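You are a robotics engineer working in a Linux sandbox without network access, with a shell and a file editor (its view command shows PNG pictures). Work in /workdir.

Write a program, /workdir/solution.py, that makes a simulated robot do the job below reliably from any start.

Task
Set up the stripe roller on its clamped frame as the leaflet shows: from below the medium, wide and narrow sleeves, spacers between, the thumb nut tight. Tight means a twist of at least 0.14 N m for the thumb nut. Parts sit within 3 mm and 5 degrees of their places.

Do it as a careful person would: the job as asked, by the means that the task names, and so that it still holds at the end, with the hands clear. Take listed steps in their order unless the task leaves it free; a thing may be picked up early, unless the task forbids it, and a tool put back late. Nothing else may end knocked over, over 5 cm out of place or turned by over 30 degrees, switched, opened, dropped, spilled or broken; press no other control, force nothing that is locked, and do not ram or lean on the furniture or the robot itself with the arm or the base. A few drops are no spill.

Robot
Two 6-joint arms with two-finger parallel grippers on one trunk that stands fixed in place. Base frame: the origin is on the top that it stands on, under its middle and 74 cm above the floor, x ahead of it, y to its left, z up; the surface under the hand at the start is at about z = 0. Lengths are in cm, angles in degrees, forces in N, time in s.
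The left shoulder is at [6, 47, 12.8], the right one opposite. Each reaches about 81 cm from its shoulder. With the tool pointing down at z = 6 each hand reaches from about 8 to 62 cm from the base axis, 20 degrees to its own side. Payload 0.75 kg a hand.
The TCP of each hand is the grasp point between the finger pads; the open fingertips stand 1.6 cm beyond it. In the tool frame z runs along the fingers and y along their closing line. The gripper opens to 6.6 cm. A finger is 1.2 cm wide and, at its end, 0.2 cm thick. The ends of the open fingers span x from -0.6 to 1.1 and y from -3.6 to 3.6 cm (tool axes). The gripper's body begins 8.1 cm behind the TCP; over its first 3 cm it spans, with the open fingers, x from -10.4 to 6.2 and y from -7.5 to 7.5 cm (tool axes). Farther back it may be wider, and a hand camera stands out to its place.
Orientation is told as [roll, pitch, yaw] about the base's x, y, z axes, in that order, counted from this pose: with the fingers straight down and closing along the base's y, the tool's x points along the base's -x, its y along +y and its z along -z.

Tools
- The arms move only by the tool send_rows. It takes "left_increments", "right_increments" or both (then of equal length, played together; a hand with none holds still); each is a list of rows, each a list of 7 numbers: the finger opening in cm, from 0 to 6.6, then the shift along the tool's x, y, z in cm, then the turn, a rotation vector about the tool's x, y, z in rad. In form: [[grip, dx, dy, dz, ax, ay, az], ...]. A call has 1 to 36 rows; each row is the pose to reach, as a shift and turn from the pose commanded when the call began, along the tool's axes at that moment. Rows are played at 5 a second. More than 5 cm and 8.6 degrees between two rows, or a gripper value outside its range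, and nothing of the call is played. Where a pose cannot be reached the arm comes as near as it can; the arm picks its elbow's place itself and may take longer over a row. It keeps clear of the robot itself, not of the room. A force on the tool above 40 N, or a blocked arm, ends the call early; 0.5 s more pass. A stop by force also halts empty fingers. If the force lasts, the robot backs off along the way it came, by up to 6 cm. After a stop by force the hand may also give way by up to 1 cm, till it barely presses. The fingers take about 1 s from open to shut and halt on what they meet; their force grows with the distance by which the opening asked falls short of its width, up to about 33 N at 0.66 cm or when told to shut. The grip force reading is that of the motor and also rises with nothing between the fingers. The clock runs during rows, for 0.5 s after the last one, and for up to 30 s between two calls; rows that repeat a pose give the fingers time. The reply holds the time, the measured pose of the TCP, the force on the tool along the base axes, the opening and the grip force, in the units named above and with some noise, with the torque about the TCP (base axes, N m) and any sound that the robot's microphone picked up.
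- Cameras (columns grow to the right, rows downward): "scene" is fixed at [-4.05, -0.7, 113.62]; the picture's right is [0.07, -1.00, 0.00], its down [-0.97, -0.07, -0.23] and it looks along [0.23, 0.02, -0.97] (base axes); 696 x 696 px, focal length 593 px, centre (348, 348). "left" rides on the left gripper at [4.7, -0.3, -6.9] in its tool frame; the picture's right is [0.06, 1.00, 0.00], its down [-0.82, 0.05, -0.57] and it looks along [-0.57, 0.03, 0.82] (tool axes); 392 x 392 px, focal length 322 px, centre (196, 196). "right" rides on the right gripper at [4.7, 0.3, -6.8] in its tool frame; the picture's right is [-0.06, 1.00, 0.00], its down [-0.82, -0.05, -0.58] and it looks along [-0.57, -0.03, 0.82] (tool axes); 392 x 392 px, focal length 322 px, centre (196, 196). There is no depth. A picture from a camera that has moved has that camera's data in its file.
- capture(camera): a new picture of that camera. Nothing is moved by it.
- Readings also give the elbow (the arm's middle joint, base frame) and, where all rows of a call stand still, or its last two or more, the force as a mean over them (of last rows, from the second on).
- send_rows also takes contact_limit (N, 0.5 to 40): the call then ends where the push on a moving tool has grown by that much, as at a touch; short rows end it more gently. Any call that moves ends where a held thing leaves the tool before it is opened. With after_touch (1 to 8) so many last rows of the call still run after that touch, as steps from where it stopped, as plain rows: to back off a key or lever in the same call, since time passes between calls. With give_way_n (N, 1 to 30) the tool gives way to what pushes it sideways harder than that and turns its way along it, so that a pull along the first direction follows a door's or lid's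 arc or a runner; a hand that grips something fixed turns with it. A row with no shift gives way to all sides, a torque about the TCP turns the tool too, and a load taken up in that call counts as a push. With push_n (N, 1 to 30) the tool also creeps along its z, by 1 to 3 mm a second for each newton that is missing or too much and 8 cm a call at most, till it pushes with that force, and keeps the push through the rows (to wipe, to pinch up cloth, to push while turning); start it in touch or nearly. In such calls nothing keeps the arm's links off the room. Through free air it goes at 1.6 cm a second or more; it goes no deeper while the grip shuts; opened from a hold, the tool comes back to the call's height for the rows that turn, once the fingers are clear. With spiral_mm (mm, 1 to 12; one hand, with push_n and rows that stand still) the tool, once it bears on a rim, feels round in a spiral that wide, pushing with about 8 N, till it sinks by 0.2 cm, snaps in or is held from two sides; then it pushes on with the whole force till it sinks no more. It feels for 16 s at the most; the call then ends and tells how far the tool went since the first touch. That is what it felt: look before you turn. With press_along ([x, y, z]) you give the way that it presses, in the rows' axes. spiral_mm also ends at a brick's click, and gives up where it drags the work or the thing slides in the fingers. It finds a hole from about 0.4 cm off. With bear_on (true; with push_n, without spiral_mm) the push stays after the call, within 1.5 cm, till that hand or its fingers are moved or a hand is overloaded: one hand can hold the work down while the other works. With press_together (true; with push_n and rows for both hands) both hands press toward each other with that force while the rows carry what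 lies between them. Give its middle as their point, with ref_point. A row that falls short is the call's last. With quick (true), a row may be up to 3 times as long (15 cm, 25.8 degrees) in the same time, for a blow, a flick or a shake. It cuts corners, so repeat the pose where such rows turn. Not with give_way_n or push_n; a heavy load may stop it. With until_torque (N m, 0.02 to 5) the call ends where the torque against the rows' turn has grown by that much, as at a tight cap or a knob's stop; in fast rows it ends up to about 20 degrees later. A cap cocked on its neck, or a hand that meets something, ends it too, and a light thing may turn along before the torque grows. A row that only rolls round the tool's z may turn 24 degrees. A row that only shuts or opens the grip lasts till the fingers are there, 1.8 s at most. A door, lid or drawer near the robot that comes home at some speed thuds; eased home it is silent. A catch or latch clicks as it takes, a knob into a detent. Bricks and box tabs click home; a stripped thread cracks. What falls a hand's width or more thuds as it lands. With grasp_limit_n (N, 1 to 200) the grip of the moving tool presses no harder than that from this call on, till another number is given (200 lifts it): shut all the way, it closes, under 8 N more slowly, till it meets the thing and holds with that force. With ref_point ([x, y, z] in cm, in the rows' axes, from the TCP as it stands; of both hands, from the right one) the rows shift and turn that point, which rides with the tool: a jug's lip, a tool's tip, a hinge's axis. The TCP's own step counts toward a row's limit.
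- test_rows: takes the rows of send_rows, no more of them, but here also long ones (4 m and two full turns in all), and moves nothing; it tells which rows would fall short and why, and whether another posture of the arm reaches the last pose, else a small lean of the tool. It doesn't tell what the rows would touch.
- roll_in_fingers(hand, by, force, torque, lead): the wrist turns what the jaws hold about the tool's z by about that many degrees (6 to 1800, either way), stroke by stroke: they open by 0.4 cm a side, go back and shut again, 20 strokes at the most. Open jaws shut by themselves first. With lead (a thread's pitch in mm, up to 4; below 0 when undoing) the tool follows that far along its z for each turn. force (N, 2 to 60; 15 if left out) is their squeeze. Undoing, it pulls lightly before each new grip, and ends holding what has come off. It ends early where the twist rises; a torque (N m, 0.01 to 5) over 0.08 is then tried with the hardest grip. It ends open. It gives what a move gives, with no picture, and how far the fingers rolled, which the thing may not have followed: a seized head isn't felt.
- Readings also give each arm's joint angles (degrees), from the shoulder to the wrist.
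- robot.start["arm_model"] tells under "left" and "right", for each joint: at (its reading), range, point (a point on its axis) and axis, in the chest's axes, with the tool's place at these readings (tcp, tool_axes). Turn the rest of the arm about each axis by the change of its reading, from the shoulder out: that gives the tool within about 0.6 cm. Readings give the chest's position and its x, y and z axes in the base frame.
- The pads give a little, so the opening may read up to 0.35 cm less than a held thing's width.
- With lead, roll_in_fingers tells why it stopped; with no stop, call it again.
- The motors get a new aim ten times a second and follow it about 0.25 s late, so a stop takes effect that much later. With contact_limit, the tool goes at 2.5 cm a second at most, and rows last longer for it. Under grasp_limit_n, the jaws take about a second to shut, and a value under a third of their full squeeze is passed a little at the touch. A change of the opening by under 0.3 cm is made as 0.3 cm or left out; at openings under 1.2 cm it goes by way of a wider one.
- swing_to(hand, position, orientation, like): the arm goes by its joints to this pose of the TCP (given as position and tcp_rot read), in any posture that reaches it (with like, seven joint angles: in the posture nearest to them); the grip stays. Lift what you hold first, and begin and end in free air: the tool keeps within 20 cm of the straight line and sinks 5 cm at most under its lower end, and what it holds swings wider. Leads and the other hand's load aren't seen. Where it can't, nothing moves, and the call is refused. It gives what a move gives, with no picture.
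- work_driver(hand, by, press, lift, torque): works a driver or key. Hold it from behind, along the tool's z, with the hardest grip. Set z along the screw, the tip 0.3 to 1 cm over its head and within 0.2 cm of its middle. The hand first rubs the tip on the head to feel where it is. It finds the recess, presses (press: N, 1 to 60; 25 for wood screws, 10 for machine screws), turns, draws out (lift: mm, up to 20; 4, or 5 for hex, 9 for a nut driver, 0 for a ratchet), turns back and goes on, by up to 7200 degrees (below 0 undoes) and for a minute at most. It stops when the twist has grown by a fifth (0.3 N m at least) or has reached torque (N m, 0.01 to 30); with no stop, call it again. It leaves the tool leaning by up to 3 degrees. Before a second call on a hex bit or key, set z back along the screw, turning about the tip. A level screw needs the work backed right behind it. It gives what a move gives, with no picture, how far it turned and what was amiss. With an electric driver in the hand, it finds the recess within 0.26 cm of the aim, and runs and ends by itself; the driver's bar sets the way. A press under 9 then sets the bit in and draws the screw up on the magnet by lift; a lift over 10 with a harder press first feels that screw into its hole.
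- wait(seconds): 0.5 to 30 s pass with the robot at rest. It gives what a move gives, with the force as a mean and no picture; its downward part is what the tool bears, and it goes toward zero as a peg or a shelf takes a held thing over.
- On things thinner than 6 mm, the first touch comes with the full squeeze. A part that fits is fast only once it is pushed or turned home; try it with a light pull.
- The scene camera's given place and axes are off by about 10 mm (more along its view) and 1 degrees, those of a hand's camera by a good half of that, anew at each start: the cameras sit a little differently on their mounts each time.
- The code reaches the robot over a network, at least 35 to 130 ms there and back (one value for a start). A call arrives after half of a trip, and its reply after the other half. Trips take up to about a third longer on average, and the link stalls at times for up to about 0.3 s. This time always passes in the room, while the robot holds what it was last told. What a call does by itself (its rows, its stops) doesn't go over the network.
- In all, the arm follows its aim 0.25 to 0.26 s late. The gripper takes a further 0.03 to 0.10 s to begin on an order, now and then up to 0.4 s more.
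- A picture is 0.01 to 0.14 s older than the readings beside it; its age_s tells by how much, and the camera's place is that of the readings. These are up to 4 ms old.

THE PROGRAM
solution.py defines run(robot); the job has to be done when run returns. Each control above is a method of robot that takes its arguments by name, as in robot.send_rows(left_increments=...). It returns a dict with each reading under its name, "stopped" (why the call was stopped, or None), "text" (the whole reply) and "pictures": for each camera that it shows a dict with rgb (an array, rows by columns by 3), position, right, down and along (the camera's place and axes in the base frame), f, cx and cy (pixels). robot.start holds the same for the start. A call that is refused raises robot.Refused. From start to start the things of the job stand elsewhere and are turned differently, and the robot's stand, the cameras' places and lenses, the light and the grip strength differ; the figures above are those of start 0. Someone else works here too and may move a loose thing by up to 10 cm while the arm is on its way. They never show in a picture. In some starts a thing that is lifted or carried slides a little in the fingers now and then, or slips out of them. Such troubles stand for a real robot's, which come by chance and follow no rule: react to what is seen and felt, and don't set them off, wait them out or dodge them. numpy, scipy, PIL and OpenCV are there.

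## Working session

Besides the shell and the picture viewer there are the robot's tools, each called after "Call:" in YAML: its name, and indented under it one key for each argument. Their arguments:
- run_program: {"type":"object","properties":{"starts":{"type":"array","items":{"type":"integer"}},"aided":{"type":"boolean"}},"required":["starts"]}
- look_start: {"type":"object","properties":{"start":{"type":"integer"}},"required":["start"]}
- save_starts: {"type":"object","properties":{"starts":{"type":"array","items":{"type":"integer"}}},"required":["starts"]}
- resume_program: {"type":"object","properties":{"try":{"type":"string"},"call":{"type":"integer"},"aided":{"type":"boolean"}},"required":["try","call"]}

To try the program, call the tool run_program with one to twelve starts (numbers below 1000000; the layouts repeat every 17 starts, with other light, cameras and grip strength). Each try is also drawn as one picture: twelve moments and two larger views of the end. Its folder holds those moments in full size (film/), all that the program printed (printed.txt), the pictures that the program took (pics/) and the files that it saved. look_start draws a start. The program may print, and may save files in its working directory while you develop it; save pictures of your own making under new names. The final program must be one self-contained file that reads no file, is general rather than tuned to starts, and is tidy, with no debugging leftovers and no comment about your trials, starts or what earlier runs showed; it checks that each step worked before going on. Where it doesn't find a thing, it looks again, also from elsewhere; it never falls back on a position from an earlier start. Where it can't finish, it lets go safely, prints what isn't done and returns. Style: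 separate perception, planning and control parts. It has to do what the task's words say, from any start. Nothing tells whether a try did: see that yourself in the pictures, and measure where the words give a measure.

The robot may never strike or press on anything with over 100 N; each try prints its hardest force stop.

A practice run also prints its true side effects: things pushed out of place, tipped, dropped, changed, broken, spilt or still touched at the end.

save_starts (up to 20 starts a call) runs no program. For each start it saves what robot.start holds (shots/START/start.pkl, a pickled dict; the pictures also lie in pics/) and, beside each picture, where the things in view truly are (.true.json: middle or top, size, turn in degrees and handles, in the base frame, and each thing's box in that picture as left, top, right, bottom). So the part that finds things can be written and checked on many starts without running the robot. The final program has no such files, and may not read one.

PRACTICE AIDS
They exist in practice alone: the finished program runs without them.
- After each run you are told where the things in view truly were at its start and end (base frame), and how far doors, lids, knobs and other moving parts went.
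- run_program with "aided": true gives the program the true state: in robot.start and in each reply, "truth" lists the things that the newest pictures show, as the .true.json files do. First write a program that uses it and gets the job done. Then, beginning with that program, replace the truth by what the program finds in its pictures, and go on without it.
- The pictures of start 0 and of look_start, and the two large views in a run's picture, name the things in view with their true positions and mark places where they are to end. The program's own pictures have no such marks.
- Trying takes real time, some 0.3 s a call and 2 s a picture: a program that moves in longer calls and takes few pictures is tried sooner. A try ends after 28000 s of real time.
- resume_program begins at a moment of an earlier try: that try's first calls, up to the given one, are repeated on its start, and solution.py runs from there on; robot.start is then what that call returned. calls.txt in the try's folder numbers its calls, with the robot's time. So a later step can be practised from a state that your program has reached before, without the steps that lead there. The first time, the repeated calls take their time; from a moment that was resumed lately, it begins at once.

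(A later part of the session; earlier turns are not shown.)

```bash
cd /workdir/dev; sed -n 1,330p src/70_job.py
```

```text
# ======================================================================== control: the job

STROKE = 165 * DEG      # the wrist turns the nut from this far one way to as far the other way
NUT_CLEAR = 4.6         # the opening at which the fingers pass round the nut
HARDEST = 200           # the grasp limit that is none
ATTEMPTS = 6
STRAYING = 13           # how far from its last place a part is readily believed to be
TIGHT = 0.22            # N m over the free running twist; 0.14 are asked for


def fused(offsets):
    """The weighted mean of (offset, covariance) pairs, and its spread in the worst level direction."""
    weights = [np.linalg.inv(covariance) for _, covariance in offsets]
    covariance = np.linalg.inv(sum(weights))
    mean = covariance @ sum(w @ offset for w, (offset, _) in zip(weights, offsets))
    return mean, float(np.sqrt(np.linalg.eigvalsh(covariance[:2, :2]).max()))


def fit_target(view, roller, fitted, part, height, held):
    """From a fit of the whole roller, a closer one of the rod or the tube that a part has to go over."""
    screens = [(part_shape(part), held)]
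    if part is ORANGE_CAP:
        shape, guess = Shape([(ROD_SECTION, None)]), Guess(roller.pose, (0.2, 0.2, 0.05), 0.1 * DEG, pivot=height * UP)
        screens.append((stack_shape(fitted), roller.pose))
    elif part is NUT:
        shape = Shape([(ROD_SECTION, None)] + stack_shape(fitted[-2:]).bodies)
        guess = Guess(roller.pose, 0.2, 0.3 * DEG, pivot=height * UP)
        screens.append((stack_shape(fitted[:-2]), roller.pose))
    elif part.entry == TUBE_TOP:
        shape, guess = stack_shape(fitted[1:]), Guess(roller.pose, (0.2, 0.2, 0.05), 1 * DEG, pivot=height * UP)
    else:
        return roller
    fit = fit_shape(view, shape, guess, screens)
    if not fit or fit.support < 0.4:
        return replace(roller, covariance=roller.covariance + np.diag([0.2, 0.2, 0, 0, 0, 0]) ** 2)
    if part is ORANGE_CAP:
        fit.covariance[3:, 3:] += (1 * DEG) ** 2 * np.eye(3)
    return fit


def offset_between(view, held, roller, height):
    """Shift and turn that bring the held part upright onto the roller's axis at a height, with covariance."""
    goal = roller.pose.place(height * UP)
    offset = np.concatenate([goal - held.pose.p, np.cross(held.pose.axis, roller.pose.axis)])
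    covariance = 2 * (held.covariance_at(held.pose.p) + roller.covariance_at(goal))
    distance = np.linalg.norm(goal - view.pose.p)
    depth = np.outer(*[unit((goal - view.pose.p) * [1, 1, 0.5])] * 2)
    covariance[:3, :3] += (0.035 * distance) ** 2 * depth + np.diag([0.02, 0.02, 0.05]) ** 2
    covariance[3:, 3:] += (0.3 * DEG) ** 2 * np.eye(3) + (1.2 * DEG) ** 2 * (np.eye(3) - depth)
    return offset, covariance


class Job:
    def __init__(self, robot):
        self.link = Link(robot)
        self.arms = {side: Arm(self.link, side) for side in ("left", "right")}
        self.linkages = [arm.linkage for arm in self.arms.values()]
        self.stand = stand_hulls(self.linkages)
        self.room = Room()
        self.scene_error = np.zeros(3)

    def other(self, arm):
        return self.arms["left" if arm.side == "right" else "right"]

    # ---- getting about

    def obstacles(self, arm):
        other = self.other(arm)
        return dict(self.room.obstacles(), other=arm_balls(other.linkage, other.tool, OPEN) + [0, 0, 0, 1.5])

    def travel(self, arm, goal, beside=None):
        space = Space(arm.linkage, self.obstacles(arm), arm.width, arm.load, beside)
        arm.move(route(space, arm.tool, goal))

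    def park(self, *arms):
        for arm in arms or self.arms.values():
            if np.linalg.norm(arm.tool.p - parked(arm.linkage).p) > 3:
                self.travel(arm, parked(arm.linkage))

    # ---- finding things

    def scene(self):
        """The scene camera's view, with the robot masked."""
        picture = self.link.picture("scene")
        hulls = [hull for arm in self.arms.values() for hull in arm_hulls(arm.linkage, arm.tool, arm.width)]
        return View(picture, camera_pose(picture).shifted(-self.scene_error)).without(hulls + self.stand)

    def survey(self, view):
        """Bring the loose parts up to date from the scene camera's view; gives those that it shows standing."""
        room, seen = self.room, {}
        view = view.without(room.hulls(), 0)
        for part, pose in room.loose.items():
            fit = stands(pose) and fit_standing(view, part, pose.p, 0.6)
            if fit:
                seen[part] = fit
                view = view.without([part_hull(part, fit.pose)], 1)
        for part, fit in find_parts(view, [part for part in LEAFLET_ORDER if part not in [*seen, *room.fitted]]).items():
            is_near = level_distance(fit.pose, room.loose.get(part, fit.pose)) < STRAYING
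            if (is_near or fit.support > 0.7) and not room.is_taken(part, fit.pose):
                seen[part] = fit
        room.loose |= {part: Pose(fit.pose.p * [1, 1, 0]) for part, fit in seen.items()}
        return list(seen)

    def looks_over_table(self, near):
        """Views of the hands' cameras down on all of the table, beginning with some places."""
        grid = sorted(LOOKOUTS, key=lambda spot: min((np.linalg.norm(spot - place) for place in near), default=0))
        for spot in near + grid:
            arm = self.arms["left" if spot[1] > 0 else "right"]
            self.park(self.other(arm))
            with suppress(Trouble):
                self.travel(arm, plan_watch(arm.linkage, arm.mount, self.obstacles(arm), spot, nearest=34, best_tilt=-0.3))
                yield arm.look().without(self.stand)

    def face_roller(self, arm, tilt=25 * DEG):
        self.travel(arm, plan_watch(arm.linkage, arm.mount, self.obstacles(arm), self.room.frame.place(11 * UP),
                                    nearest=28, best_tilt=tilt))

    def sight_frame(self, arm, view, spread, screens=()):
        """Find the roller in a hand's view, and note where it is for this arm."""
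        guess = Guess(arm.frame or self.room.frame, (spread, spread, 0.6), arm.tilt_doubt, 2.5 * DEG, 12 * UP)
        fit = fit_with_care(view, roller_shape(self.room.fitted), guess, screens)
        if not fit or fit.support < 0.5:
            raise Trouble(f"the {arm.side} hand's camera does not find the frame")
        arm.frame = upright(arm.learn(fit, 12, self.room.frame), 12)
        return fit.pose

    def sight_on_rod(self, arm, part):
        """Where a part is on the rod, by a hand's camera; None if it is not seen there."""
        view = arm.look()
        frame = self.sight_frame(arm, view, 0.6, [(part_shape(part), arm.frame.shifted(part.seat * UP))])
        fit = find_on_rod(view, part, roller_shape(self.room.fitted), frame)
        return fit and self.room.frame @ frame.inverse() @ fit.pose

    def find_things(self):
        """Find what the scene camera shows, with the arms as they are and with the arms out of the way."""
        self.room = room = Room()
        frames = []
        for _ in range(2):
            view = self.scene()
            room.leaflet = room.leaflet or find_leaflet(view)
            frames.append(find_frame(view.without(Room(leaflet=room.leaflet).hulls())))
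            room.frame = best_seen(frames).pose if any(frames) else None
            self.survey(view)
            self.park()

    def search_frame(self):
        fits = [None]
        for view in self.looks_over_table([np.mean(LOOKOUTS, 0)]):
            fits.append(find_frame(view, 2 * DEG))
            if fits[-1] and fits[-1].support * fits[-1].seen > 0.55:
                break
        if not any(fits):
            raise Trouble("the frame is not to be seen")
        return best_seen(fits).pose

    def get_ready(self, attempt):
        """Find the things, and bring the three cameras to agree."""
        self.find_things()
        room, by_scene = self.room, self.room.frame
        room.frame = by_scene or self.search_frame()
        for arm in self.arms.values():
            arm.frame = None
            arm.set_grip(OPEN)
            is_sure = arm.find_mount()
            self.face_roller(arm, (25, 10, 40)[attempt % 3] * DEG)
            if not is_sure:
                arm.find_mount()
            self.sight_frame(arm, arm.look(), 1.8)
        room.frame = Pose(np.mean([arm.frame.p for arm in self.arms.values()], 0) * [1, 1, 0], room.frame.R)
        if by_scene:
            self.scene_error = self.scene_error + by_scene.p - room.frame.p
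            room.shift(room.frame.p - by_scene.p)
        if room.missing:
            self.survey(self.scene())
        for part in room.missing:
            with suppress(Trouble):
                room.loose[part] = self.search_table(part, [])

    def search_rod(self, part):
        """Where a part is on the rod, by the hand that sees it lower; None if neither does."""
        found = []
        for arm in self.arms.values():
            with suppress(Trouble):
                self.face_roller(arm)
                found.append(self.sight_on_rod(arm, part))
        pose = min(filter(None, found), key=lambda pose: pose.p[2], default=None)
        return pose and squared_up(part, pose, self.linkages)

    def without_others(self, view, part):
        """A hand's view with the known things masked; those that look like the part, where the view has them."""
        view = view.without(self.room.hulls((POST, HANDLE, *WIRES)))
        for other, pose in self.room.loose.items():
            if other is not part:
                fit = other.colour == part.colour and stands(pose) and fit_standing(view, other, pose.p, 1.0)
                view = view.without([part_hull(other, fit.pose if fit else pose)])
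        return view

    def search_table(self, part, near):
        """Where and how a part rests, by the hands' cameras. A faint sighting needs a second one."""
        fits, enough = [], {"grey": 0.65, "black": 0.82}.get(part.colour, 0.72)
        for view in self.looks_over_table(near):
            fit = find_stray(self.without_others(view, part), part, self.room.frame)
            if fit and not self.room.is_taken(part, fit.pose):
                same = [other for other in fits if level_distance(fit.pose, other.pose) < 2.5]
                if fit.support > enough - 0.08 * bool(same) and fit.seen > 0.85:
                    return squared_up(part, best_seen([fit] + same).pose, self.linkages)
                fits.append(fit)
        if not fits:
            raise Trouble(f"the {part.name} is not to be seen")
        return squared_up(part, best_seen(fits).pose, self.linkages)

    def locate(self, part, failures):
        """Where a part is. The scene camera, or else its last place, is trusted till it has led to failures."""
        room, last = self.room, self.room.loose.get(part)
        self.park()
        trust = 2 if part in self.survey(self.scene()) else 1 if last else 0
        if failures >= trust or last and not stands(last):
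            near = [pose.p * [1, 1, 0] for pose in dict.fromkeys([room.loose.get(part), last]) if pose]
            room.loose[part] = self.search_rod(part) or self.search_table(part, near)
            self.park()
        return room.loose[part]

    # ---- taking a part

    def check_identity(self, part, view, guess, score):
        """Make sure from close by that a sleeve is not one of the others."""
        loose = self.room.loose
        for other in [other for other in loose if other is not part and other.colour == part.colour]:
            fit = fit_shape(view, part_shape(other), guess)
            if fit and fit.support > 0.6 and fit.score > score + 0.08:
                loose[part], loose[other] = loose[other], loose[part]
                raise Trouble(f"what was taken for the {part.name} is the {other.name}")

    def sight_part(self, arm, part, pose, spread):
        """Where a part is, by the hand's camera. One that stands on the table also shows how the arm is off."""
        view, known = arm.look(), self.room.loose[part]
        pivot, tilt = part.grip_height * UP, arm.tilt_doubt + (0 if stands(known) else 3 * DEG)
        guess = Guess(Pose(pose.place(pivot) - known.R @ pivot, known.R),
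                      (spread, spread, min(spread, 0.6 if stands(known) else 1.3)), tilt, pivot=pivot)
        fit = fit_shape(view, part_shape(part), guess, [(roller_shape(self.room.fitted), arm.frame)])
        if spread > 1:
            self.check_identity(part, view, guess, fit.score if fit else 0)
        if not is_clear(fit):
            raise Trouble(f"the {part.name} is not where it was")
        if not stands(known):
            return upright(fit.pose, part.grip_height) if is_upright(known) else fit.pose
        pose = Pose(upright(arm.learn(fit, part.grip_height), part.grip_height).p)
        self.room.loose[part] = Pose(pose.p * [1, 1, 0])
        return pose

    def sight_load(self, arm, view):
        """Fit the held part in its own hand's view."""
        part, _ = arm.load
        fits = [fit_shape(view, part_shape(part), Guess(arm.held, 0.3, 3 * DEG, pivot=part.grip_height * UP))]
        if not fits[0] or fits[0].support < 0.8:
            guess = Guess(arm.held, (0.5, 0.5, 0.7), 7 * DEG, pivot=part.grip_height * UP)
            fits.append(fit_shape(view, part_shape(part), guess, count=8, budget=100000))
        fit = max(filter(None, fits), key=lambda fit: fit.score + 0.08 * (fit is fits[0]), default=None)
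        if not is_clear(fit):
            raise Trouble(f"the {part.name} does not sit in the fingers as it should")
        arm.load = part, arm.tool.inverse() @ fit.pose
        return fit

    def pick(self, arm, part, azimuth, tilt):
        pose = self.room.loose[part]
        arm.grip = part.opening
        self.travel(arm, backed(grasp(part, pose, azimuth, tilt), STANDOFF))
        pose = self.sight_part(arm, part, pose, 1.3)
        arm.settle(backed(grasp(part, pose, azimuth, tilt), 3.5), 0.3, 0.5)
        pose = self.sight_part(arm, part, pose, 0.4)
        arm.settle(grasp(part, pose, azimuth, tilt), 0.15, 0.2)
        pose = self.sight_part(arm, part, pose, 0.2)
        goal = grasp(part, pose, azimuth, tilt)
        if np.linalg.norm(goal.p - arm.tool.p) > 0.18:
            arm.settle(goal, 0.12, 0.15)
        in_hand = arm.tool.inverse() @ pose
        arm.set_grip(0.0, grasp_limit_n=HARDEST)
        if not arm.grips(part):
            raise Trouble(f"the fingers did not close on the {part.name}")
        arm.load = part, in_hand
        del self.room.loose[part]
        self.lift(arm)
        self.sight_load(arm, arm.look())

    def lift(self, arm):
        """Lift the held part straight up, off the table or off the rod."""
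        rise = max(0.5, ROD_TIP + 1.5 - arm.held.p[2]) if self.room.is_at_rod(arm.held) else 3
        goal = arm.tool.shifted(rise * UP)
        arm.move(line(arm.tool, goal, 0.8))
        if arm.miss(goal)[2] < -max(1.3, 0.2 * rise) and arm.reading("force")[2] < -PRESSING:
            raise Trouble(f"the {arm.load[0].name} does not come up")

    def put_down(self, arm, place, azimuth):
        part = arm.load[0]
        self.travel(arm, arm.holding(place, azimuth).shifted(5 * UP))
        with suppress(Trouble):
            self.sight_load(arm, arm.look())
        arm.lower(arm.settle(arm.holding(place, azimuth).shifted(1.2 * UP), 0.3, 0.3), 1.7, 0.3)
        self.let_go(arm)
        self.room.loose[part] = Pose(place)

    def let_go(self, arm):
        part = arm.load[0]
        self.room.loose[part] = arm.held
        arm.set_grip(part.release)
        arm.load = None
        arm.move(line(arm.tool, backed(arm.tool, 7), 1.2))

    # ---- putting a part on the rod

    def watch(self, arm, azimuth, height, across):
        """Set the other hand's camera on the roller, clear of where this arm is going to work."""
        part, watcher, frame = arm.load[0], self.other(arm), self.room.frame
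        tools = [arm.holding(frame.place(h * UP), azimuth) for h in (height + 4, height, part.seat)]
        if part is NUT:
            tools += [tools[1] @ Pose(R=about_z(angle)) for angle in np.arange(1, 8) * 45 * DEG]
        sweep = np.vstack([arm_balls(arm.linkage, tool, OPEN) for tool in tools])
        obstacles = dict(self.room.obstacles(), other=sweep + [0, 0, 0, 1.5])
        point = frame.place((max(height, 8) - 0.5) * UP)
        self.travel(watcher, plan_watch(watcher.linkage, watcher.mount, obstacles, point, across))

    def offset_by_watcher(self, arm, height, spread):
        """The held part's offset by the other hand's camera, in a list that is empty if it does not see enough."""
        part, watcher = arm.load[0], self.other(arm)
        shape, roller = part_shape(part), roller_shape(self.room.fitted)
        pivot = min(height, ROD_TIP) * UP
        view = watcher.look()
        across = Pose(watcher.frame.p - arm.frame.p)
        guess = Guess(watcher.frame, spread, watcher.tilt_doubt, 1.5 * DEG, pivot)
        stack = fit_shape(view.without(finger_hulls(across @ arm.tool, arm.width), 6), roller, guess,
```

```bash
cd /workdir/dev; sed -n 330,610p src/70_job.py
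```

```text
        stack = fit_shape(view.without(finger_hulls(across @ arm.tool, arm.width), 6), roller, guess,
                          [(shape, across @ arm.held)])
        if not stack or stack.support < 0.45:
            return []
        across = Pose(stack.pivot - arm.frame.place(pivot))
        view = view.without(finger_hulls(across @ arm.tool, arm.width), 4)
        held = fit_shape(view, shape, Guess(across @ arm.held, 0.45, 1.5 * DEG), [(roller, stack.pose)])
        if not is_clear(held):
            return []
        watcher.frame = upright(watcher.learn(stack, pivot[2]), pivot[2])
        return [offset_between(view, held, fit_target(view, stack, self.room.fitted, part, height, held.pose), height)]

    def offset_by_holder(self, arm, height):
        """The same by the holding hand's camera."""
        part, view = arm.load[0], arm.look()
        held = self.sight_load(arm, view)
        if part is TUBE:
            return []
        guess = Guess(arm.frame, 0.4, 0.8 * DEG, 1.5 * DEG, min(height, ROD_TIP) * UP)
        stack = fit_shape(view, roller_shape(self.room.fitted), guess, [(part_shape(part), held.pose)])
        if not stack or stack.support < 0.5:
            return []
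        return [offset_between(view, held, fit_target(view, stack, self.room.fitted, part, height, held.pose), height)]

    def measure(self, arm, height, tolerance=np.inf):
        """Shift and turn that the held part needs to be on the roller's axis at a height, by both hands' cameras."""
        offsets = self.offset_by_holder(arm, height) + self.offset_by_watcher(arm, height, 0.4)
        if not offsets or fused(offsets)[1] > tolerance:
            self.watch(arm, arm.azimuth, height, self.other(arm).azimuth)
            offsets += self.offset_by_watcher(arm, height, 0.7)
        if not offsets:
            raise Trouble(f"neither hand sees the {arm.load[0].name} at the roller")
        offset = fused(offsets)[0]
        arm.frame = Pose(arm.held.p + offset[:3] - height * UP, arm.frame.R)
        return offset

    def line_up(self, arm, height, tolerance):
        """Bring the held part onto the roller's axis at a height; gives the tool's pose for that."""
        for _ in range(5):
            offset = self.measure(arm, height, 1.6 * tolerance)
            goal = arm.tool.turned(turn(offset[3:]), arm.held.p).shifted(offset[:3])
            near = np.linalg.norm(offset[:3] * [1, 1, 0.3]) < 4 * tolerance and np.linalg.norm(offset[3:]) < 2 * DEG
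            goal = arm.settle(goal, tolerance, min(0.4, 2.5 * tolerance))
            if near:
                return goal
        raise Trouble(f"the {arm.load[0].name} could not be lined up")

    def bring_over(self, arm, azimuth):
        """Carry the held part to a little over what it has to fit."""
        part = arm.load[0]
        goal = arm.holding(arm.frame.place((ROD_TIP + 1.4) * UP), azimuth)
        self.travel(arm, goal.shifted((0.8 if part is NUT else 1.5) * UP))
        self.watch(arm, azimuth, ROD_TIP - 0.7, azimuth)
        self.sight_frame(self.other(arm), self.other(arm).look(), 0.7)
        arm.settle(goal, 0.3, 0.4)
        goal = self.line_up(arm, ROD_TIP + 1, 0.2)
        if part.entry < ROD_TIP and not arm.lower(goal, ROD_TIP + 0.3 - part.entry, 3):
            raise Trouble(f"the {part.name} did not pass over the rod")
        if part is TUBE:
            self.watch(arm, azimuth, part.entry, azimuth)
            self.offset_by_watcher(arm, part.entry, 0.7)

    def enter(self, arm):
        """Get the held part started on what it has to fit; gives the tool's pose and the part's height then."""
        part = arm.load[0]
        for _ in range(5):
            goal = self.line_up(arm, part.entry + 0.35, 0.08)
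            if arm.lower(goal, 1.1, 0.28):
                miss = self.measure(arm, part.entry - 0.75)
                if miss[2] > -0.35 and np.hypot(*miss[:2]) < 0.8:
                    return goal.shifted((miss[2] - 1.1) * UP), part.entry - 0.75
            arm.settle(goal.shifted(0.2 * UP), 0.3, 0.25)
        raise Trouble(f"the {part.name} does not go on")

    def put_on(self, arm, azimuth):
        part, frame = arm.load[0], self.room.frame
        self.bring_over(arm, azimuth)
        goal, height = self.enter(arm)
        space = Space(arm.linkage, self.room.obstacles(), part.release, beside="roller")
        lowest = lowest_release(space, part.seat, lambda h: arm.tool.shifted(frame.place(h * UP) - arm.held.p))
        arm.lower(goal, max(0.01, height - lowest - 0.1), 0.5 if part is ORANGE_CAP else 1.5)
        self.let_go(arm)
        self.check_seat(arm, part)

    def check_seat(self, arm, part):
        room = self.room
        room.loose[part] = room.frame.shifted(part.seat * UP)
        self.travel(arm, plan_watch(arm.linkage, arm.mount, self.obstacles(arm),
                                    room.frame.place(max(part.seat, 9) * UP)))
        pose = self.sight_on_rod(arm, part)
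        if not pose or abs(pose.p[2] - part.seat) > (0.25 if part is NUT else SEATED):
            raise Trouble(f"the {part.name} is not on its seat")
        room.note_fitted(part)

    # ---- screwing the nut down

    def nut_holds(self, arm):
        """Pull lightly at the gripped nut, and tell whether the thread holds it."""
        low = arm.tool
        arm.move(line(low, low.shifted(0.9 * UP), 0.3), free=False)
        if arm.tool.p[2] - low.p[2] > 0.3:
            return False
        arm.move([arm.tool.shifted(-0.05 * UP)], free=False)
        return True

    def start_thread(self, arm):
        """Set the nut on the rod's tip and turn it, till it holds against a pull."""
        start = arm.spin_angle
        for _ in range(4):
            goal = self.line_up(arm, ROD_TIP + 0.5, 0.08)
            arm.lower(goal, 1.1, 0.28)
            is_free = not arm.spin(STROKE, 12 * DEG, until_torque=0.15)
            low = arm.tool
            if is_free and self.nut_holds(arm):
                return
            arm.settle(low.shifted(1.2 * UP), 0.3, 0.3)
            arm.spin(start)
        raise Trouble("the thumb nut does not take the thread")

    def regrip_nut(self, arm, lean, spin, force):
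        """Let go of the nut, turn the wrist back and take the nut anew, on the wrist's axis."""
        arm.relax()
        arm.set_grip(NUT_CLEAR)
        arm.spin(spin)
        middle, wanted = NUT.grip_height * UP, FINGERTIP * UP
        place = arm.tool.place(wanted)
        for _ in range(6):
            tips = arm.tool.place(wanted)
            fit = fit_shape(arm.look(), part_shape(NUT), Guess(Pose(place - middle), 0.5, 2 * DEG, pivot=middle))
            if not is_clear(fit):
                break
            place = fit.pivot
            if np.hypot(*(place - tips)[:2]) < 0.3 and -0.3 < tips[2] - place[2] < 0.3:
                arm.set_grip(0.0, grasp_limit_n=force)
                if arm.grips(NUT):
                    return fit.pose
                break
            arm.settle(arm.tool.turned(turn_onto(arm.tool.axis, lean), tips).shifted(place - tips), 0.15, 0.18, tries=4)
            arm.relax()
        raise Trouble("the fingers do not get hold of the thumb nut on the rod")

    def tighten(self, arm, lean, free_twist):
        """Turn the nut on in small steps with the hardest grip, and tell whether it came tight."""
        self.regrip_nut(arm, lean, -STROKE / 2, HARDEST)
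        width = arm.width
        for _ in range(14):
            stopped = arm.spin(arm.spin_angle + 3 * DEG)
            if arm.twist > free_twist + TIGHT:
                return True
            if stopped or arm.width < width - 0.1:
                break
        return False

    def screw_down(self, arm, lean):
        """Run the nut down stroke by stroke, and tighten it."""
        free_twists, arm.load = [0.06], None
        self.room.loose[NUT] = self.room.frame.shifted((NUT.seat + 0.3) * UP)
        for _ in range(14):
            self.regrip_nut(arm, lean, -STROKE, 15)
            if not arm.spin(STROKE, 14 * DEG, until_torque=0.08):
                free_twists.append(arm.twist)
            elif self.tighten(arm, lean, np.median(free_twists)):
                arm.relax()
                arm.set_grip(NUT_CLEAR)
                arm.spin(0.0)
                arm.move(line(arm.tool, backed(arm.tool, 3.5), 1.2))
                return
        raise Trouble("the thumb nut does not come tight")

    def screw_on(self, arm, azimuth):
        self.bring_over(arm, azimuth)
        lean = arm.tool.axis
        self.start_thread(arm)
        self.screw_down(arm, lean)
        self.check_seat(self.other(arm), NUT)

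    def go_on_screwing(self, arm, azimuth, tilt):
        """Take the nut where it is on the rod, and screw it down from there."""
        pose = Pose(arm.frame.place(self.room.loose[NUT].p * UP))
        goal = grasp(NUT, pose, azimuth, tilt)
        arm.grip = NUT_CLEAR
        self.travel(arm, backed(goal, 2.5), beside=NUT)
        pose = self.sight_part(arm, NUT, pose, 0.8)
        arm.settle(grasp(NUT, Pose(pose.p), azimuth, tilt), 0.2, 0.25)
        pose = self.regrip_nut(arm, goal.axis, arm.spin_angle, HARDEST)
        in_hand = arm.tool.inverse() @ pose
        if self.nut_holds(arm):
            self.screw_down(arm, goal.axis)
            self.check_seat(self.other(arm), NUT)
        else:
            arm.load = NUT, in_hand
            del self.room.loose[NUT]
            self.screw_on(arm, azimuth)

    # ---- the whole job

    def set_aside(self, arm):
        """Lift the held part clear and stand it on the table."""
        self.lift(arm)
        self.park(self.other(arm))
        self.put_down(arm, *plan_setting_down(arm.linkage, self.obstacles(arm), arm.load[0], arm.holding))

    def clear_hand(self, arm):
        """Stand what the hand holds on the table; failing that, open the fingers and back them off."""
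        for _ in range(2):
            if arm.load and arm.grips(arm.load[0]):
                with suppress(*SETBACKS):
                    return self.set_aside(arm)
        if arm.load:
            self.room.loose[arm.load[0]], arm.load = arm.held, None
        arm.set_grip(min(OPEN, max(arm.width + 1.5, NUT_CLEAR)))
        if arm.tool.p[2] < ROD_TIP + 2:
            arm.follow(line(arm.tool, backed(arm.tool, 4), 1.2))

    def carry_out(self, part, plan):
        arm = self.arms[plan.side]
        try:
            if part is NUT and self.room.is_at_rod(self.room.loose[NUT]):
                return self.go_on_screwing(arm, plan.put_azimuth, plan.tilt)
            self.pick(arm, part, plan.pick_azimuth, plan.tilt)
            if plan.place is not None:
                return self.put_down(arm, plan.place, plan.put_azimuth)
            return (self.screw_on if part is NUT else self.put_on)(arm, plan.put_azimuth)
        except SETBACKS:
            self.clear_hand(arm)
            raise

    def fit(self, part, failed, attempt):
        """Bring a part from wherever it is to its seat; plans that fail are added to a list."""
        room = self.room
        for relays in range(3):
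            pose = self.locate(part, 0 if relays else attempt)
            if not room.is_at_rod(pose) or part is not NUT and pose.p[2] > part.seat + SEATED:
                plan = (plan_part(self.arms, room, part, failed, choosy=not relays)
                        or plan_relay(self.arms, room, part, failed))
            elif part is NUT:
                plan = best_fitting(self.arms, room, part, failed)[1]
            else:
                return room.note_fitted(part)
            failed.append(plan)
            self.carry_out(part, plan)
            failed.pop()
            if part in room.fitted:
                return
        raise Trouble(f"the {part.name} cannot be brought to the rod")

    def run(self):
        persist(self.get_ready)
        for part in LEAFLET_ORDER:
            persist(self.fit, part, [])


def persist(step, *arguments):
    """Try a step several times; it is told the number of the attempt."""
    for attempt in range(ATTEMPTS - 1):
        try:
            return step(*arguments, attempt)
        except SETBACKS as trouble:
            print("Trying again:", trouble)
    return step(*arguments, ATTEMPTS - 1)


def run(robot):
    job = Job(robot)
    try:
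        job.run()
        print("Done: all parts are on the rod and the thumb nut is tight.")
    except SETBACKS as trouble:
        missing = ", ".join(part.name for part in LEAFLET_ORDER if part not in job.room.fitted)
        print(f"Not done: {trouble}. Still to be fitted: {missing}.")
    for arm in job.arms.values():
        with suppress(Trouble):
            job.park(arm)
```

```bash
cd /workdir/dev; cat src/60_arm.py src/40_survey.py
```

```text
# ======================================================================== control: the arms

JOINT_ERRORS = np.array([0.3, 0.5, 0.5, 1.5, 1.2, 3.5]) * DEG    # how far the readings may be off
FRICTION = np.array([0.32, 0.62, 0.6, 0, 0, 0]) * DEG            # how far a moving joint trails its aim
MOST_SAG = np.array([0.8, 2.2, 2.4, 4.5, 2.0, 3.5]) * DEG        # and how far its load may draw it off
PRESSING = 9.0                                                   # N; more is not friction alone


class Link:
    """The line to the robot; it keeps the last readings."""

    def __init__(self, robot):
        self.robot, self.readings = robot, robot.start

    def call(self, name, **arguments):
        try:
            self.readings = getattr(self.robot, name)(**arguments)
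        except self.robot.Refused as refusal:
            raise Trouble(f"the robot refused {name}: {refusal}") from refusal
        return self.readings

    def picture(self, camera):
        return self.robot.capture(camera=camera)["pictures"][camera]


class Arm:
    """One arm with its hand and camera.

    Poses are true ones, as far as the camera has shown how the joints' readings are off.
    """

    def __init__(self, link, side):
        start = link.readings
        self.link, self.side = link, side
        self.linkage = Linkage(start["arm_model"][side], np.array(start["chest position"]))
        self.mount = self.read.inverse() @ camera_pose(start["pictures"][side])
        self.mount_support = 0.5
        self.aim, self.grip = self.read, OPEN
        self.sag = np.zeros(6)
        self.offsets, self.doubt = np.zeros(6), np.diag(JOINT_ERRORS ** 2)
        self.learned_at = self.linkage.angles(self.read)
        self.load = None      # (part, its pose in the tool's frame)
        self.frame = None     # the roller's frame as this arm's camera saw it last

    def reading(self, name):
        return np.array(self.link.readings[f"{self.side}_{name}"])

    @property
    def read(self):
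        turned = Rotation.from_euler("xyz", self.reading("tcp_rot"), degrees=True).as_matrix()
        return Pose(self.reading("position"), turned @ FINGERS_DOWN)

    @property
    def tool(self):
        return self.linkage.pose(self.linkage.angles(self.read) + self.offsets)

    @property
    def width(self):
        return float(self.reading("grip_width"))

    @property
    def twist(self):
        """The torque, in N m, against a clockwise turn of the wrist."""
        return float(-self.reading("ft_torque") @ self.read.axis)

    @property
    def spin_angle(self):
        return self.linkage.angles(self.aim)[5]

    @property
    def behind(self):
        return self.linkage.angles(self.aim) - self.linkage.angles(self.read)

    @property
    def trail(self):
        """The share of friction in how far each joint is behind its aim."""
        return np.clip(self.behind - self.sag, -FRICTION, FRICTION)

    @property
    def held(self):
        return self.tool @ self.load[1]

    @property
    def point(self):
        """The working point in the tool's frame: the foot of what it holds, or the fingertips."""
        return self.load[1].p if self.load else FINGERTIP

    @property
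    def azimuth(self):
        x, y, _ = self.tool.R[:, 1]
        return np.arctan2(-x, y)

    def holding(self, place, azimuth):
        """The tool's pose that holds its part upright at a place."""
        held = self.held
        spin = about_z(azimuth - self.azimuth) @ turn_onto(held.axis, UP)
        return self.tool.turned(spin, held.p).shifted(place - held.p)

    # ---- moving

    def play(self, rows, aim, **options):
        """Play rows that end at an aim. Tells why the hand did not get there, if it did not."""
        reply = self.link.call("send_rows", **{f"{self.side}_increments": rows}, **options)
        self.aim = self.read if reply["stopped"] else aim
        if not reply["stopped"] and "out of reach" in reply["text"]:
            self.aim = self.linkage.pose(self.linkage.angles(self.read) + self.sag + self.trail)
            if np.linalg.norm(self.aim.p - aim.p) > 1:
                return "the pose is out of reach"
        return reply["stopped"]

    def send(self, aims, **options):
        steps = [self.aim.inverse() @ aim for aim in aims]
        rows = [[float(v) for v in (self.grip, *step.p, *turn_vector(step.R))] for step in steps]
        return self.play(rows, aims[-1], **options)

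    def follow(self, way, free=True):
        """Move along poses, leading each joint by its friction and its sag, which a move through free air shows."""
        for first in range(0, len(way), 34):
            angles, trail = self.linkage.angles(self.read), self.trail
            aims, last = [], angles
            for tool in way[first:first + 34]:
                goal = self.linkage.angles(tool) - self.offsets
                trail = np.where(np.abs(goal - last) > 0.03 * DEG, np.sign(goal - last) * FRICTION, trail)
                aims.append(self.linkage.pose(goal + self.sag + trail))
                last = goal
            aims = [step for a, b in zip([self.aim] + aims, aims) for step in line(a, b, 4.5, 8 * DEG)]
            for part in range(0, len(aims), 36):
                stopped = self.send(aims[part:part + 36])
                if stopped:
                    return stopped
            if free and np.linalg.norm(self.reading("force")) < PRESSING:
                moved = np.abs(self.linkage.angles(self.read) - angles) > 1.5 * DEG
                self.sag = np.clip(self.behind - np.where(moved, trail, self.trail), -MOST_SAG, MOST_SAG)
        return None

    def move(self, way, free=True):
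        stopped = self.follow(way, free)
        if stopped:
            raise Trouble(f"the {self.side} arm was stopped: {stopped}")

    def miss(self, goal):
        return self.tool.place(self.point) - goal.place(self.point)

    def settle(self, goal, sideways, vertical, tries=6):
        """Go straight to a pose and work off what is left at the working point, within two tolerances.

        Small misses are left to the wrist, whose joints do not stick. Gives the goal as the hand then stands.
        """
        for count in range(tries):
            miss, lever = self.miss(goal), self.tool.R @ (self.point + self.linkage.hand * UP)
            shift = np.array([-miss[0], -miss[1], miss[:2] @ lever[:2] / min(lever[2], -5.0)])
            if np.linalg.norm(turn_vector(goal.R @ self.tool.R.T)) > (2 if count else 1) * DEG:
                self.move(line(self.tool, goal, 1.0))
            elif np.hypot(*miss[:2]) < sideways and abs(miss[2]) < vertical:
                break
            elif np.linalg.norm(shift) < 0.4 and abs(miss[2] + shift[2]) < vertical:
                wrist = self.aim.place(-self.linkage.hand * UP)
                self.send([self.aim.turned(turn_onto(unit(lever), unit(lever + shift)), wrist)])
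            else:
                self.move(line(self.tool, self.tool.shifted(-miss), 1.0))
            if self.reading("force")[2] > PRESSING:
                break
        return self.tool.shifted(-self.miss(goal))

    def lower(self, top, depth, step):
        """Go straight down from a pose, step by step, and tell whether nothing was in the way."""
        count = int(np.ceil(depth / step))
        for k in range(count):
            goal = top.shifted(-(k + 1) / count * depth * UP)
            self.move(line(self.tool, goal, 0.7), free=k == 0 and step < 0.35)
            if self.miss(goal)[2] > 0.45 + 0.1 * step:
                return False
        return True

    def relax(self):
        """Take back the lead on the big joints, so that they stay where they are."""
        self.send([self.linkage.pose(self.linkage.angles(self.aim) - np.where(FRICTION > 0, self.behind - self.sag, 0))])

    def spin(self, to, step=23 * DEG, **options):
        """Turn the last joint alone to an angle. Tells why it did not get there, if it did not."""
        by = to - self.spin_angle
        turns = np.linspace(0, by, int(abs(by) / step) + 2)[1:]
        rows = [[self.grip, 0.0, 0.0, 0.0, 0.0, 0.0, float(angle)] for angle in turns]
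        return self.play(rows, self.aim @ Pose(R=about_z(by)), **options)

    def set_grip(self, opening, **options):
        self.grip = opening
        self.send([self.aim] * 2, **options)

    def grips(self, part):
        return self.grip == 0 and abs(self.width - part.grip_width + 0.1) < 0.45

    # ---- seeing

    def look(self):
        view = View(self.link.picture(self.side), self.tool @ self.mount)
        return view.without(finger_hulls(self.tool, self.width))

    def find_mount(self):
        """Correct the camera's place on the hand by where it sees the fingers, and tell whether it does."""
        view = View(self.link.picture(self.side), self.tool @ self.mount)
        guess = Guess(self.tool, 0.7, 0.4 * DEG, 0.4 * DEG, self.mount.p)
        fit = fit_shape(view, fingers_shape(self.width), guess, count=30, budget=150000)
        if fit and fit.support > self.mount_support:
            self.mount, self.mount_support = fit.pose.inverse() @ view.pose, fit.support
        return self.mount_support > 0.83

    def learn(self, fit, height, facing=None):
        """Learn the joints' offsets from a thing that stands upright with its pivot at a known height.

        A pose for `facing` tells how it is turned. Gives the thing's pose as it then appears.
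        """
        angles, before = self.linkage.angles(self.read), self.tool
        moved = min(1.0, np.linalg.norm(angles - self.learned_at) / (40 * DEG))
        self.doubt, self.learned_at = self.doubt + np.diag(moved * (0.15 * JOINT_ERRORS + 0.05 * DEG) ** 2), angles
        axes, points, _ = self.linkage.chain(angles + self.offsets)
        effect = np.vstack([np.cross(axes, fit.pivot - points)[:, 2], axes.T])
        miss = np.array([height - fit.pivot[2], *turn_vector((facing or upright(fit.pose)).R @ fit.pose.R.T)])
        noise = 4 * fit.covariance[2:, 2:] + np.diag([0.3, 0.5 * DEG, 0.5 * DEG, 1.2 * DEG if facing else 9]) ** 2
        weight = np.linalg.inv(effect @ self.doubt @ effect.T + noise)
        if miss @ weight @ miss < 30:
            gain = self.doubt @ effect.T @ weight
            self.offsets = self.offsets + gain @ miss
            self.doubt = self.doubt - gain @ effect @ self.doubt
        return self.tool @ before.inverse() @ fit.pose

    @property
    def tilt_doubt(self):
        """How far the true upright may be from the one that this arm reckons with."""
        axes = self.linkage.chain(self.linkage.angles(self.read))[0][:, :2]
        return float(np.sqrt(np.linalg.eigvalsh(axes.T @ self.doubt @ axes).max() + (1.0 * DEG) ** 2))


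# ======================================================================== perception: the table

TABLE = ((-10.0, -56.0), (68.0, 56.0))


class TableMap:
    """A view redrawn from straight above, on level planes over the table."""

    def __init__(self, view, step):
        self.view, self.step = view, step
        x, y = (np.arange(low, high, step) for low, high in zip(*TABLE))
        self.points = np.dstack([*np.meshgrid(x, y, indexing="ij"), np.zeros((len(x), len(y)))])
        self._pixels = {}

    def level(self, image, height):
        if height not in self._pixels:
            self._pixels[height] = self.view.project(self.points + height * UP)
        return lookup(image, self._pixels[height])

    def offsets(self, reach):
        steps = np.arange(-int(reach / self.step), int(reach / self.step) + 1) * self.step
        return np.dstack([*np.meshgrid(steps, steps, indexing="ij"), np.zeros((len(steps),) * 2)])

    def share(self, colour, height, region):
        """How much of a region round each place has the colour."""
        suits = self.level(self.view.colour(colour) * self.view.clear, height)
        return cv2.filter2D(suits, -1, np.float32(region / region.sum()))

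    def circle(self, radius, height):
        """How much of a circle round each place lies on edges."""
        edges = edge_directions(self.level(self.view.channels, height))
        edges *= self.level(self.view.clear, height)[..., None]
        x, y, _ = np.moveaxis(self.offsets(radius + 0.5), 2, 0)
        band, angle = np.exp(-((np.hypot(x, y) - radius) / self.step) ** 2), 2 * np.arctan2(x, y)
        return sum(cv2.filter2D(edges[..., k], -1, np.float32(band * wave(angle) / band.sum()))
                   for k, wave in enumerate((np.cos, np.sin)))

    def peaks(self, score, count, apart):
        places = []
        for _ in range(count):
            places.append(self.points.reshape(-1, 3)[score.argmax()])
            score = np.where(np.linalg.norm(self.points - places[-1], axis=2) < apart, -9, score)
        return places


def likely_places(table, part, count):
    """Places on the table where the upper faces of an upright part may show."""
    distance = np.linalg.norm(table.offsets(part.radius + 1), axis=2)
    rims, faces = [], []
    for (outer, height), (inner, other) in zip(part.section, np.roll(part.section, -1, 0)):
        if abs(height - other) < 1e-6 and outer > inner:
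            rims += [table.circle(r, height) for r in (outer + 0.1, inner - 0.1) if r > 0.5]
            faces.append(table.share(part.colour, height, (distance <= outer) & (distance >= inner)))
    score = np.mean(rims, 0) + np.mean(faces, 0) * (0.3 if part.colour == "grey" else 0.7)
    if part.colour == "black":
        score -= 0.7 * table.share("black", 0.0, abs(distance - part.radius - 0.8) < 0.2)
    return table.peaks(score, count, 2.5)


def cylinder_hull(pose, radius, low, high):
    rim = radius * np.array([heading(a) for a in np.arange(12) * np.pi / 6])
    return pose.place(np.vstack([rim + low * UP, rim + high * UP]))


def part_hull(part, pose):
    return cylinder_hull(pose, part.radius, 0, part.height)


def is_good(fit, part):
    """Whether a fit shows the part. The grey cap has the table's colour and only faint edges."""
    least = {"grey": (0.4, 0.6), "white": (0.55, 0.15), "black": (0.5, 0.45)}
    least_support, least_colour = least.get(part.colour, (0.4, 0.15 if fit and fit.support > 0.7 else 0.4))
    return bool(fit) and fit.support > least_support and fit.colour > least_colour


def is_clear(fit):
    """Whether a fit from close by, where sheen and shade change the colours, shows its shape."""
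    return bool(fit) and fit.support > (0.45 if fit.colour > 0.1 else 0.7)


def fit_standing(view, part, place, spread=0.4):
    fit = fit_shape(view, part_shape(part), Guess(Pose(place), (spread, spread, 0.2), 1 * DEG), count=2, budget=1500)
    return fit if is_good(fit, part) else None


def find_parts(view, parts):
    """Fits of those of the parts that stand upright in the view. Parts of one colour are shared out together."""
    found = {}
    for colour in ("yellow", "orange", "blue", "green", "white", "black", "grey"):
        alike = [part for part in parts if part.colour == colour]
        if not alike:
            continue
        places = likely_places(TableMap(view, 0.2), alike[0], len(alike) + 3)
        tops = [view.project(place + alike[0].height * UP) for place in places]
        fits = [[fit_standing(view, part, view.on_level(top, part.height) * [1, 1, 0]) for top in tops]
                for part in alike]
        least = 0.48 if colour == "grey" else 0.62
        fits = [[None] + [fit for fit in row if fit and fit.support > least and fit.seen > 0.3] for row in fits]
        choices = [{part: fit for part, fit in zip(alike, choice) if fit} for choice in product(*fits)]
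        choices = [choice for choice in choices
                   if all(level_distance(a.pose, b.pose) > 4.5 for a, b in combinations(choice.values(), 2))]
        found |= max(choices, key=lambda choice: sum(fit.score for fit in choice.values()))
        view = view.without([part_hull(part, fit.pose) for part, fit in found.items()], 1)
    return found


def resting(part, place, axis):
    """The pose of a part with its axis along a direction, its middle over a place and its lowest point as high."""
    radii, heights = (part.section - [0, part.height / 2]).T
    rise = (radii * np.hypot(*axis[:2]) - heights * axis[2]).max()
    return Pose(place + rise * UP - part.height / 2 * axis, turn_onto(UP, axis))


def brought_to_rest(part, pose, eye, frame):
    """A part's pose moved along the line of sight till the part lies on the table, or on the frame's board."""
    middle = pose.place(part.height / 2 * UP)
    sight, rise = middle - eye, resting(part, 0 * UP, pose.axis).place(part.height / 2 * UP)[2]
    on_table, on_board = (sight * (level + rise - middle[2]) / sight[2] for level in (0, BOARD[1][2]))
    downhill = unit(pose.axis * [1, 1, 0]) * (part.radius * abs(pose.axis[2]) - part.height / 2) * np.sign(pose.axis[2])
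    lowest = middle + on_board + (downhill if 0.1 < abs(pose.axis[2]) < 0.98 else 0)
    low, high = np.array(BOARD)[:, :2]
    is_on_board = ((low < frame.local(lowest)[:2]) & (frame.local(lowest)[:2] < high)).all()
    return pose.shifted(on_board if is_on_board else on_table)


def find_stray(view, part, frame):
    """The best fit of a part that may rest any way up, or None."""
    table, middle = TableMap(view, 0.3), part.height / 2 * UP
    offsets = table.offsets(part.height / 2 + part.radius + 2)

    def blob(axis):
        along, across, _ = np.abs(np.moveaxis(offsets @ about_z(np.arctan2(axis[1], axis[0])), 2, 0))
        length = part.height / 2 * np.hypot(*axis[:2]) + part.radius * abs(axis[2])
        outside = np.maximum(along - length, across - part.radius)
        level = resting(part, 0 * UP, axis).place(middle)[2]
        inner, outer = (table.share(part.colour, level, region) for region in (outside < 0, abs(outside - 1.3) < 0.4))
        return table.peaks(inner - outer, 1, 0)[0]

    def fit_at(place, axis, tilt):
        pose = brought_to_rest(part, resting(part, place, axis), view.pose.p, frame)
        return fit_shape(view, part_shape(part), Guess(pose, 0.5, tilt, pivot=middle), count=2, budget=4000)

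    leans = {90: 24} if part is TUBE else {25: 6, 50: 10, 90: 16, 135: 10, 179.9: 1}
    axes = [about_z(2 * np.pi * k / n) @ about_y(lean * DEG) @ UP for lean, n in leans.items() for k in range(n)]
    rings = likely_places(table, part, 3)
    standing = [fit_at(place, UP, 2.5 * DEG) for place in rings]
    fallen = [fit_at(rings[0] if part.colour == "grey" else blob(axis), axis, 6 * DEG)
              for axis in axes if not part.is_reversible or axis @ [0, 0.01, 1] > -1e-9]
    rated = [(fit.score + bonus, fit) for fits, bonus in ((standing, 0.04), (fallen, 0)) for fit in fits
             if is_good(fit, part) and fit.seen > 0.6]
    fit = max(rated, key=lambda pair: pair[0], default=(0, None))[1]
    return fit and replace(fit, pose=brought_to_rest(part, fit.pose, view.pose.p, frame))


def find_on_rod(view, part, roller, pose):
    """The best fit of a part on the rod of a roller at a pose: on its seat, above it, or caught askew. Or None."""
    middle = part.height / 2 * UP
    guesses = [Guess(pose @ Pose((part.seat + 0.4) * UP), (0.1, 0.1, 0.33), 1 * DEG)]
    for height in np.arange(part.entry + 0.3, part.seat, -1.8):
        guesses.append(Guess(pose @ Pose(height * UP), 0.4, 6 * DEG))
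    for side in map(heading, np.arange(8 if part.entry == TUBE_TOP else 0) * np.pi / 4):
        askew = Pose(TUBE_TOP * UP + 0.6 * side + 0.3 * middle, turn(28 * DEG * np.cross(UP, side)))
        guesses.append(Guess(pose @ askew @ Pose(-middle), 0.4, 5 * DEG, pivot=middle))
    fits = [fit_shape(view, part_shape(part), guess, [(roller, pose)], budget=10000) for guess in guesses]
    fit = max(filter(None, fits), key=lambda fit: fit.score + 0.05 * (fit is fits[0]), default=None)
    if not is_clear(fit) or fit.support < 0.55 or fit.seen < 0.5:
        return None
    foot, sight = pose.local(fit.pose.p), (fit.pose.p - view.pose.p) @ pose.R
    if foot[2] < part.seat - SEATED or np.hypot(*foot[:2]) > 1.3:
        return None
    if part.entry < ROD_TIP:
        return fit
    depth_error = sight * (foot[:2] @ sight[:2]) / (sight[:2] @ sight[:2])     # the rod centres a narrow bore
    return replace(fit, pose=fit.pose.shifted(-pose.R @ depth_error))


def find_frame(view, tilt=0.5 * DEG):
    """Fit of the frame in a view whose upright may be off by some tilt, or None."""
    table, best = TableMap(view, 0.5), (-1, None)
    offsets = table.offsets(26)
    for yaw in np.arange(0, 360, 6) * DEG:
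        own = offsets @ about_z(yaw)

        def over(box, rim=0.0):
            return ((own[..., :2] > np.array(box[0][:2]) - rim) & (own[..., :2] < np.array(box[1][:2]) + rim)).all(2)

        score = (table.share("wood", BOARD[1][2], over(BOARD)) + 0.7 * table.share("red", HANDLE[1][2] - 1, over(HANDLE))
                 - table.share("wood", BOARD[1][2], over(BOARD, 2.5) & ~over(BOARD, 0.5)))
        best = max(best, (score.max(), Pose(table.peaks(score, 1, 0)[0], about_z(yaw))), key=lambda pair: pair[0])
    guess = Guess(best[1], (0.8, 1.0, 23 * tilt), tilt, 3 * DEG, (0, -9, 0))
    fit = fit_with_care(view, roller_shape([]), guess)
    return replace(fit, pose=upright(fit.pose)) if fit and fit.support > 0.4 and fit.colour > 0.4 else None


def find_leaflet(view):
    """Pose of the leaflet, whose page faces the robot, or None."""
    page, rated = leaflet_page(), []
    inside = spread(page, 10)
    outside = np.array([a + (b - a) * s for a, b in loop(page + 2 * unit(page - page.mean(0)) * [1.6, 1, 1.6])
                        for s in np.arange(12) / 12])
    places = TableMap(view, 1.5).points.reshape(-1, 1, 3)
    printed = cv2.GaussianBlur(view.colour("print") * view.clear, (0, 0), 3)
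    for yaw in np.arange(-40, 41, 5) * DEG:
        def share(points):
            uv = view.project(places + points @ about_z(yaw).T)
            return lookup(printed, uv).sum(1) / np.maximum(lookup(view.clear, uv).sum(1), 0.7 * len(points))

        score = share(inside) - share(outside)
        rated.append((score.max(), Pose(places[score.argmax(), 0], about_z(yaw))))
    shape = Shape(lines=loop(page), patches=[(inside, "print")])
    fit = best_fit(fit_shape(view, shape, Guess(pose, (1.8, 1.8, 0.4), 0.7 * DEG, 3 * DEG), budget=10000)
                   for score, pose in sorted(rated, key=lambda pair: -pair[0])[:4] if score > 0.1)
    return fit.pose if fit and fit.support > 0.4 else None
```

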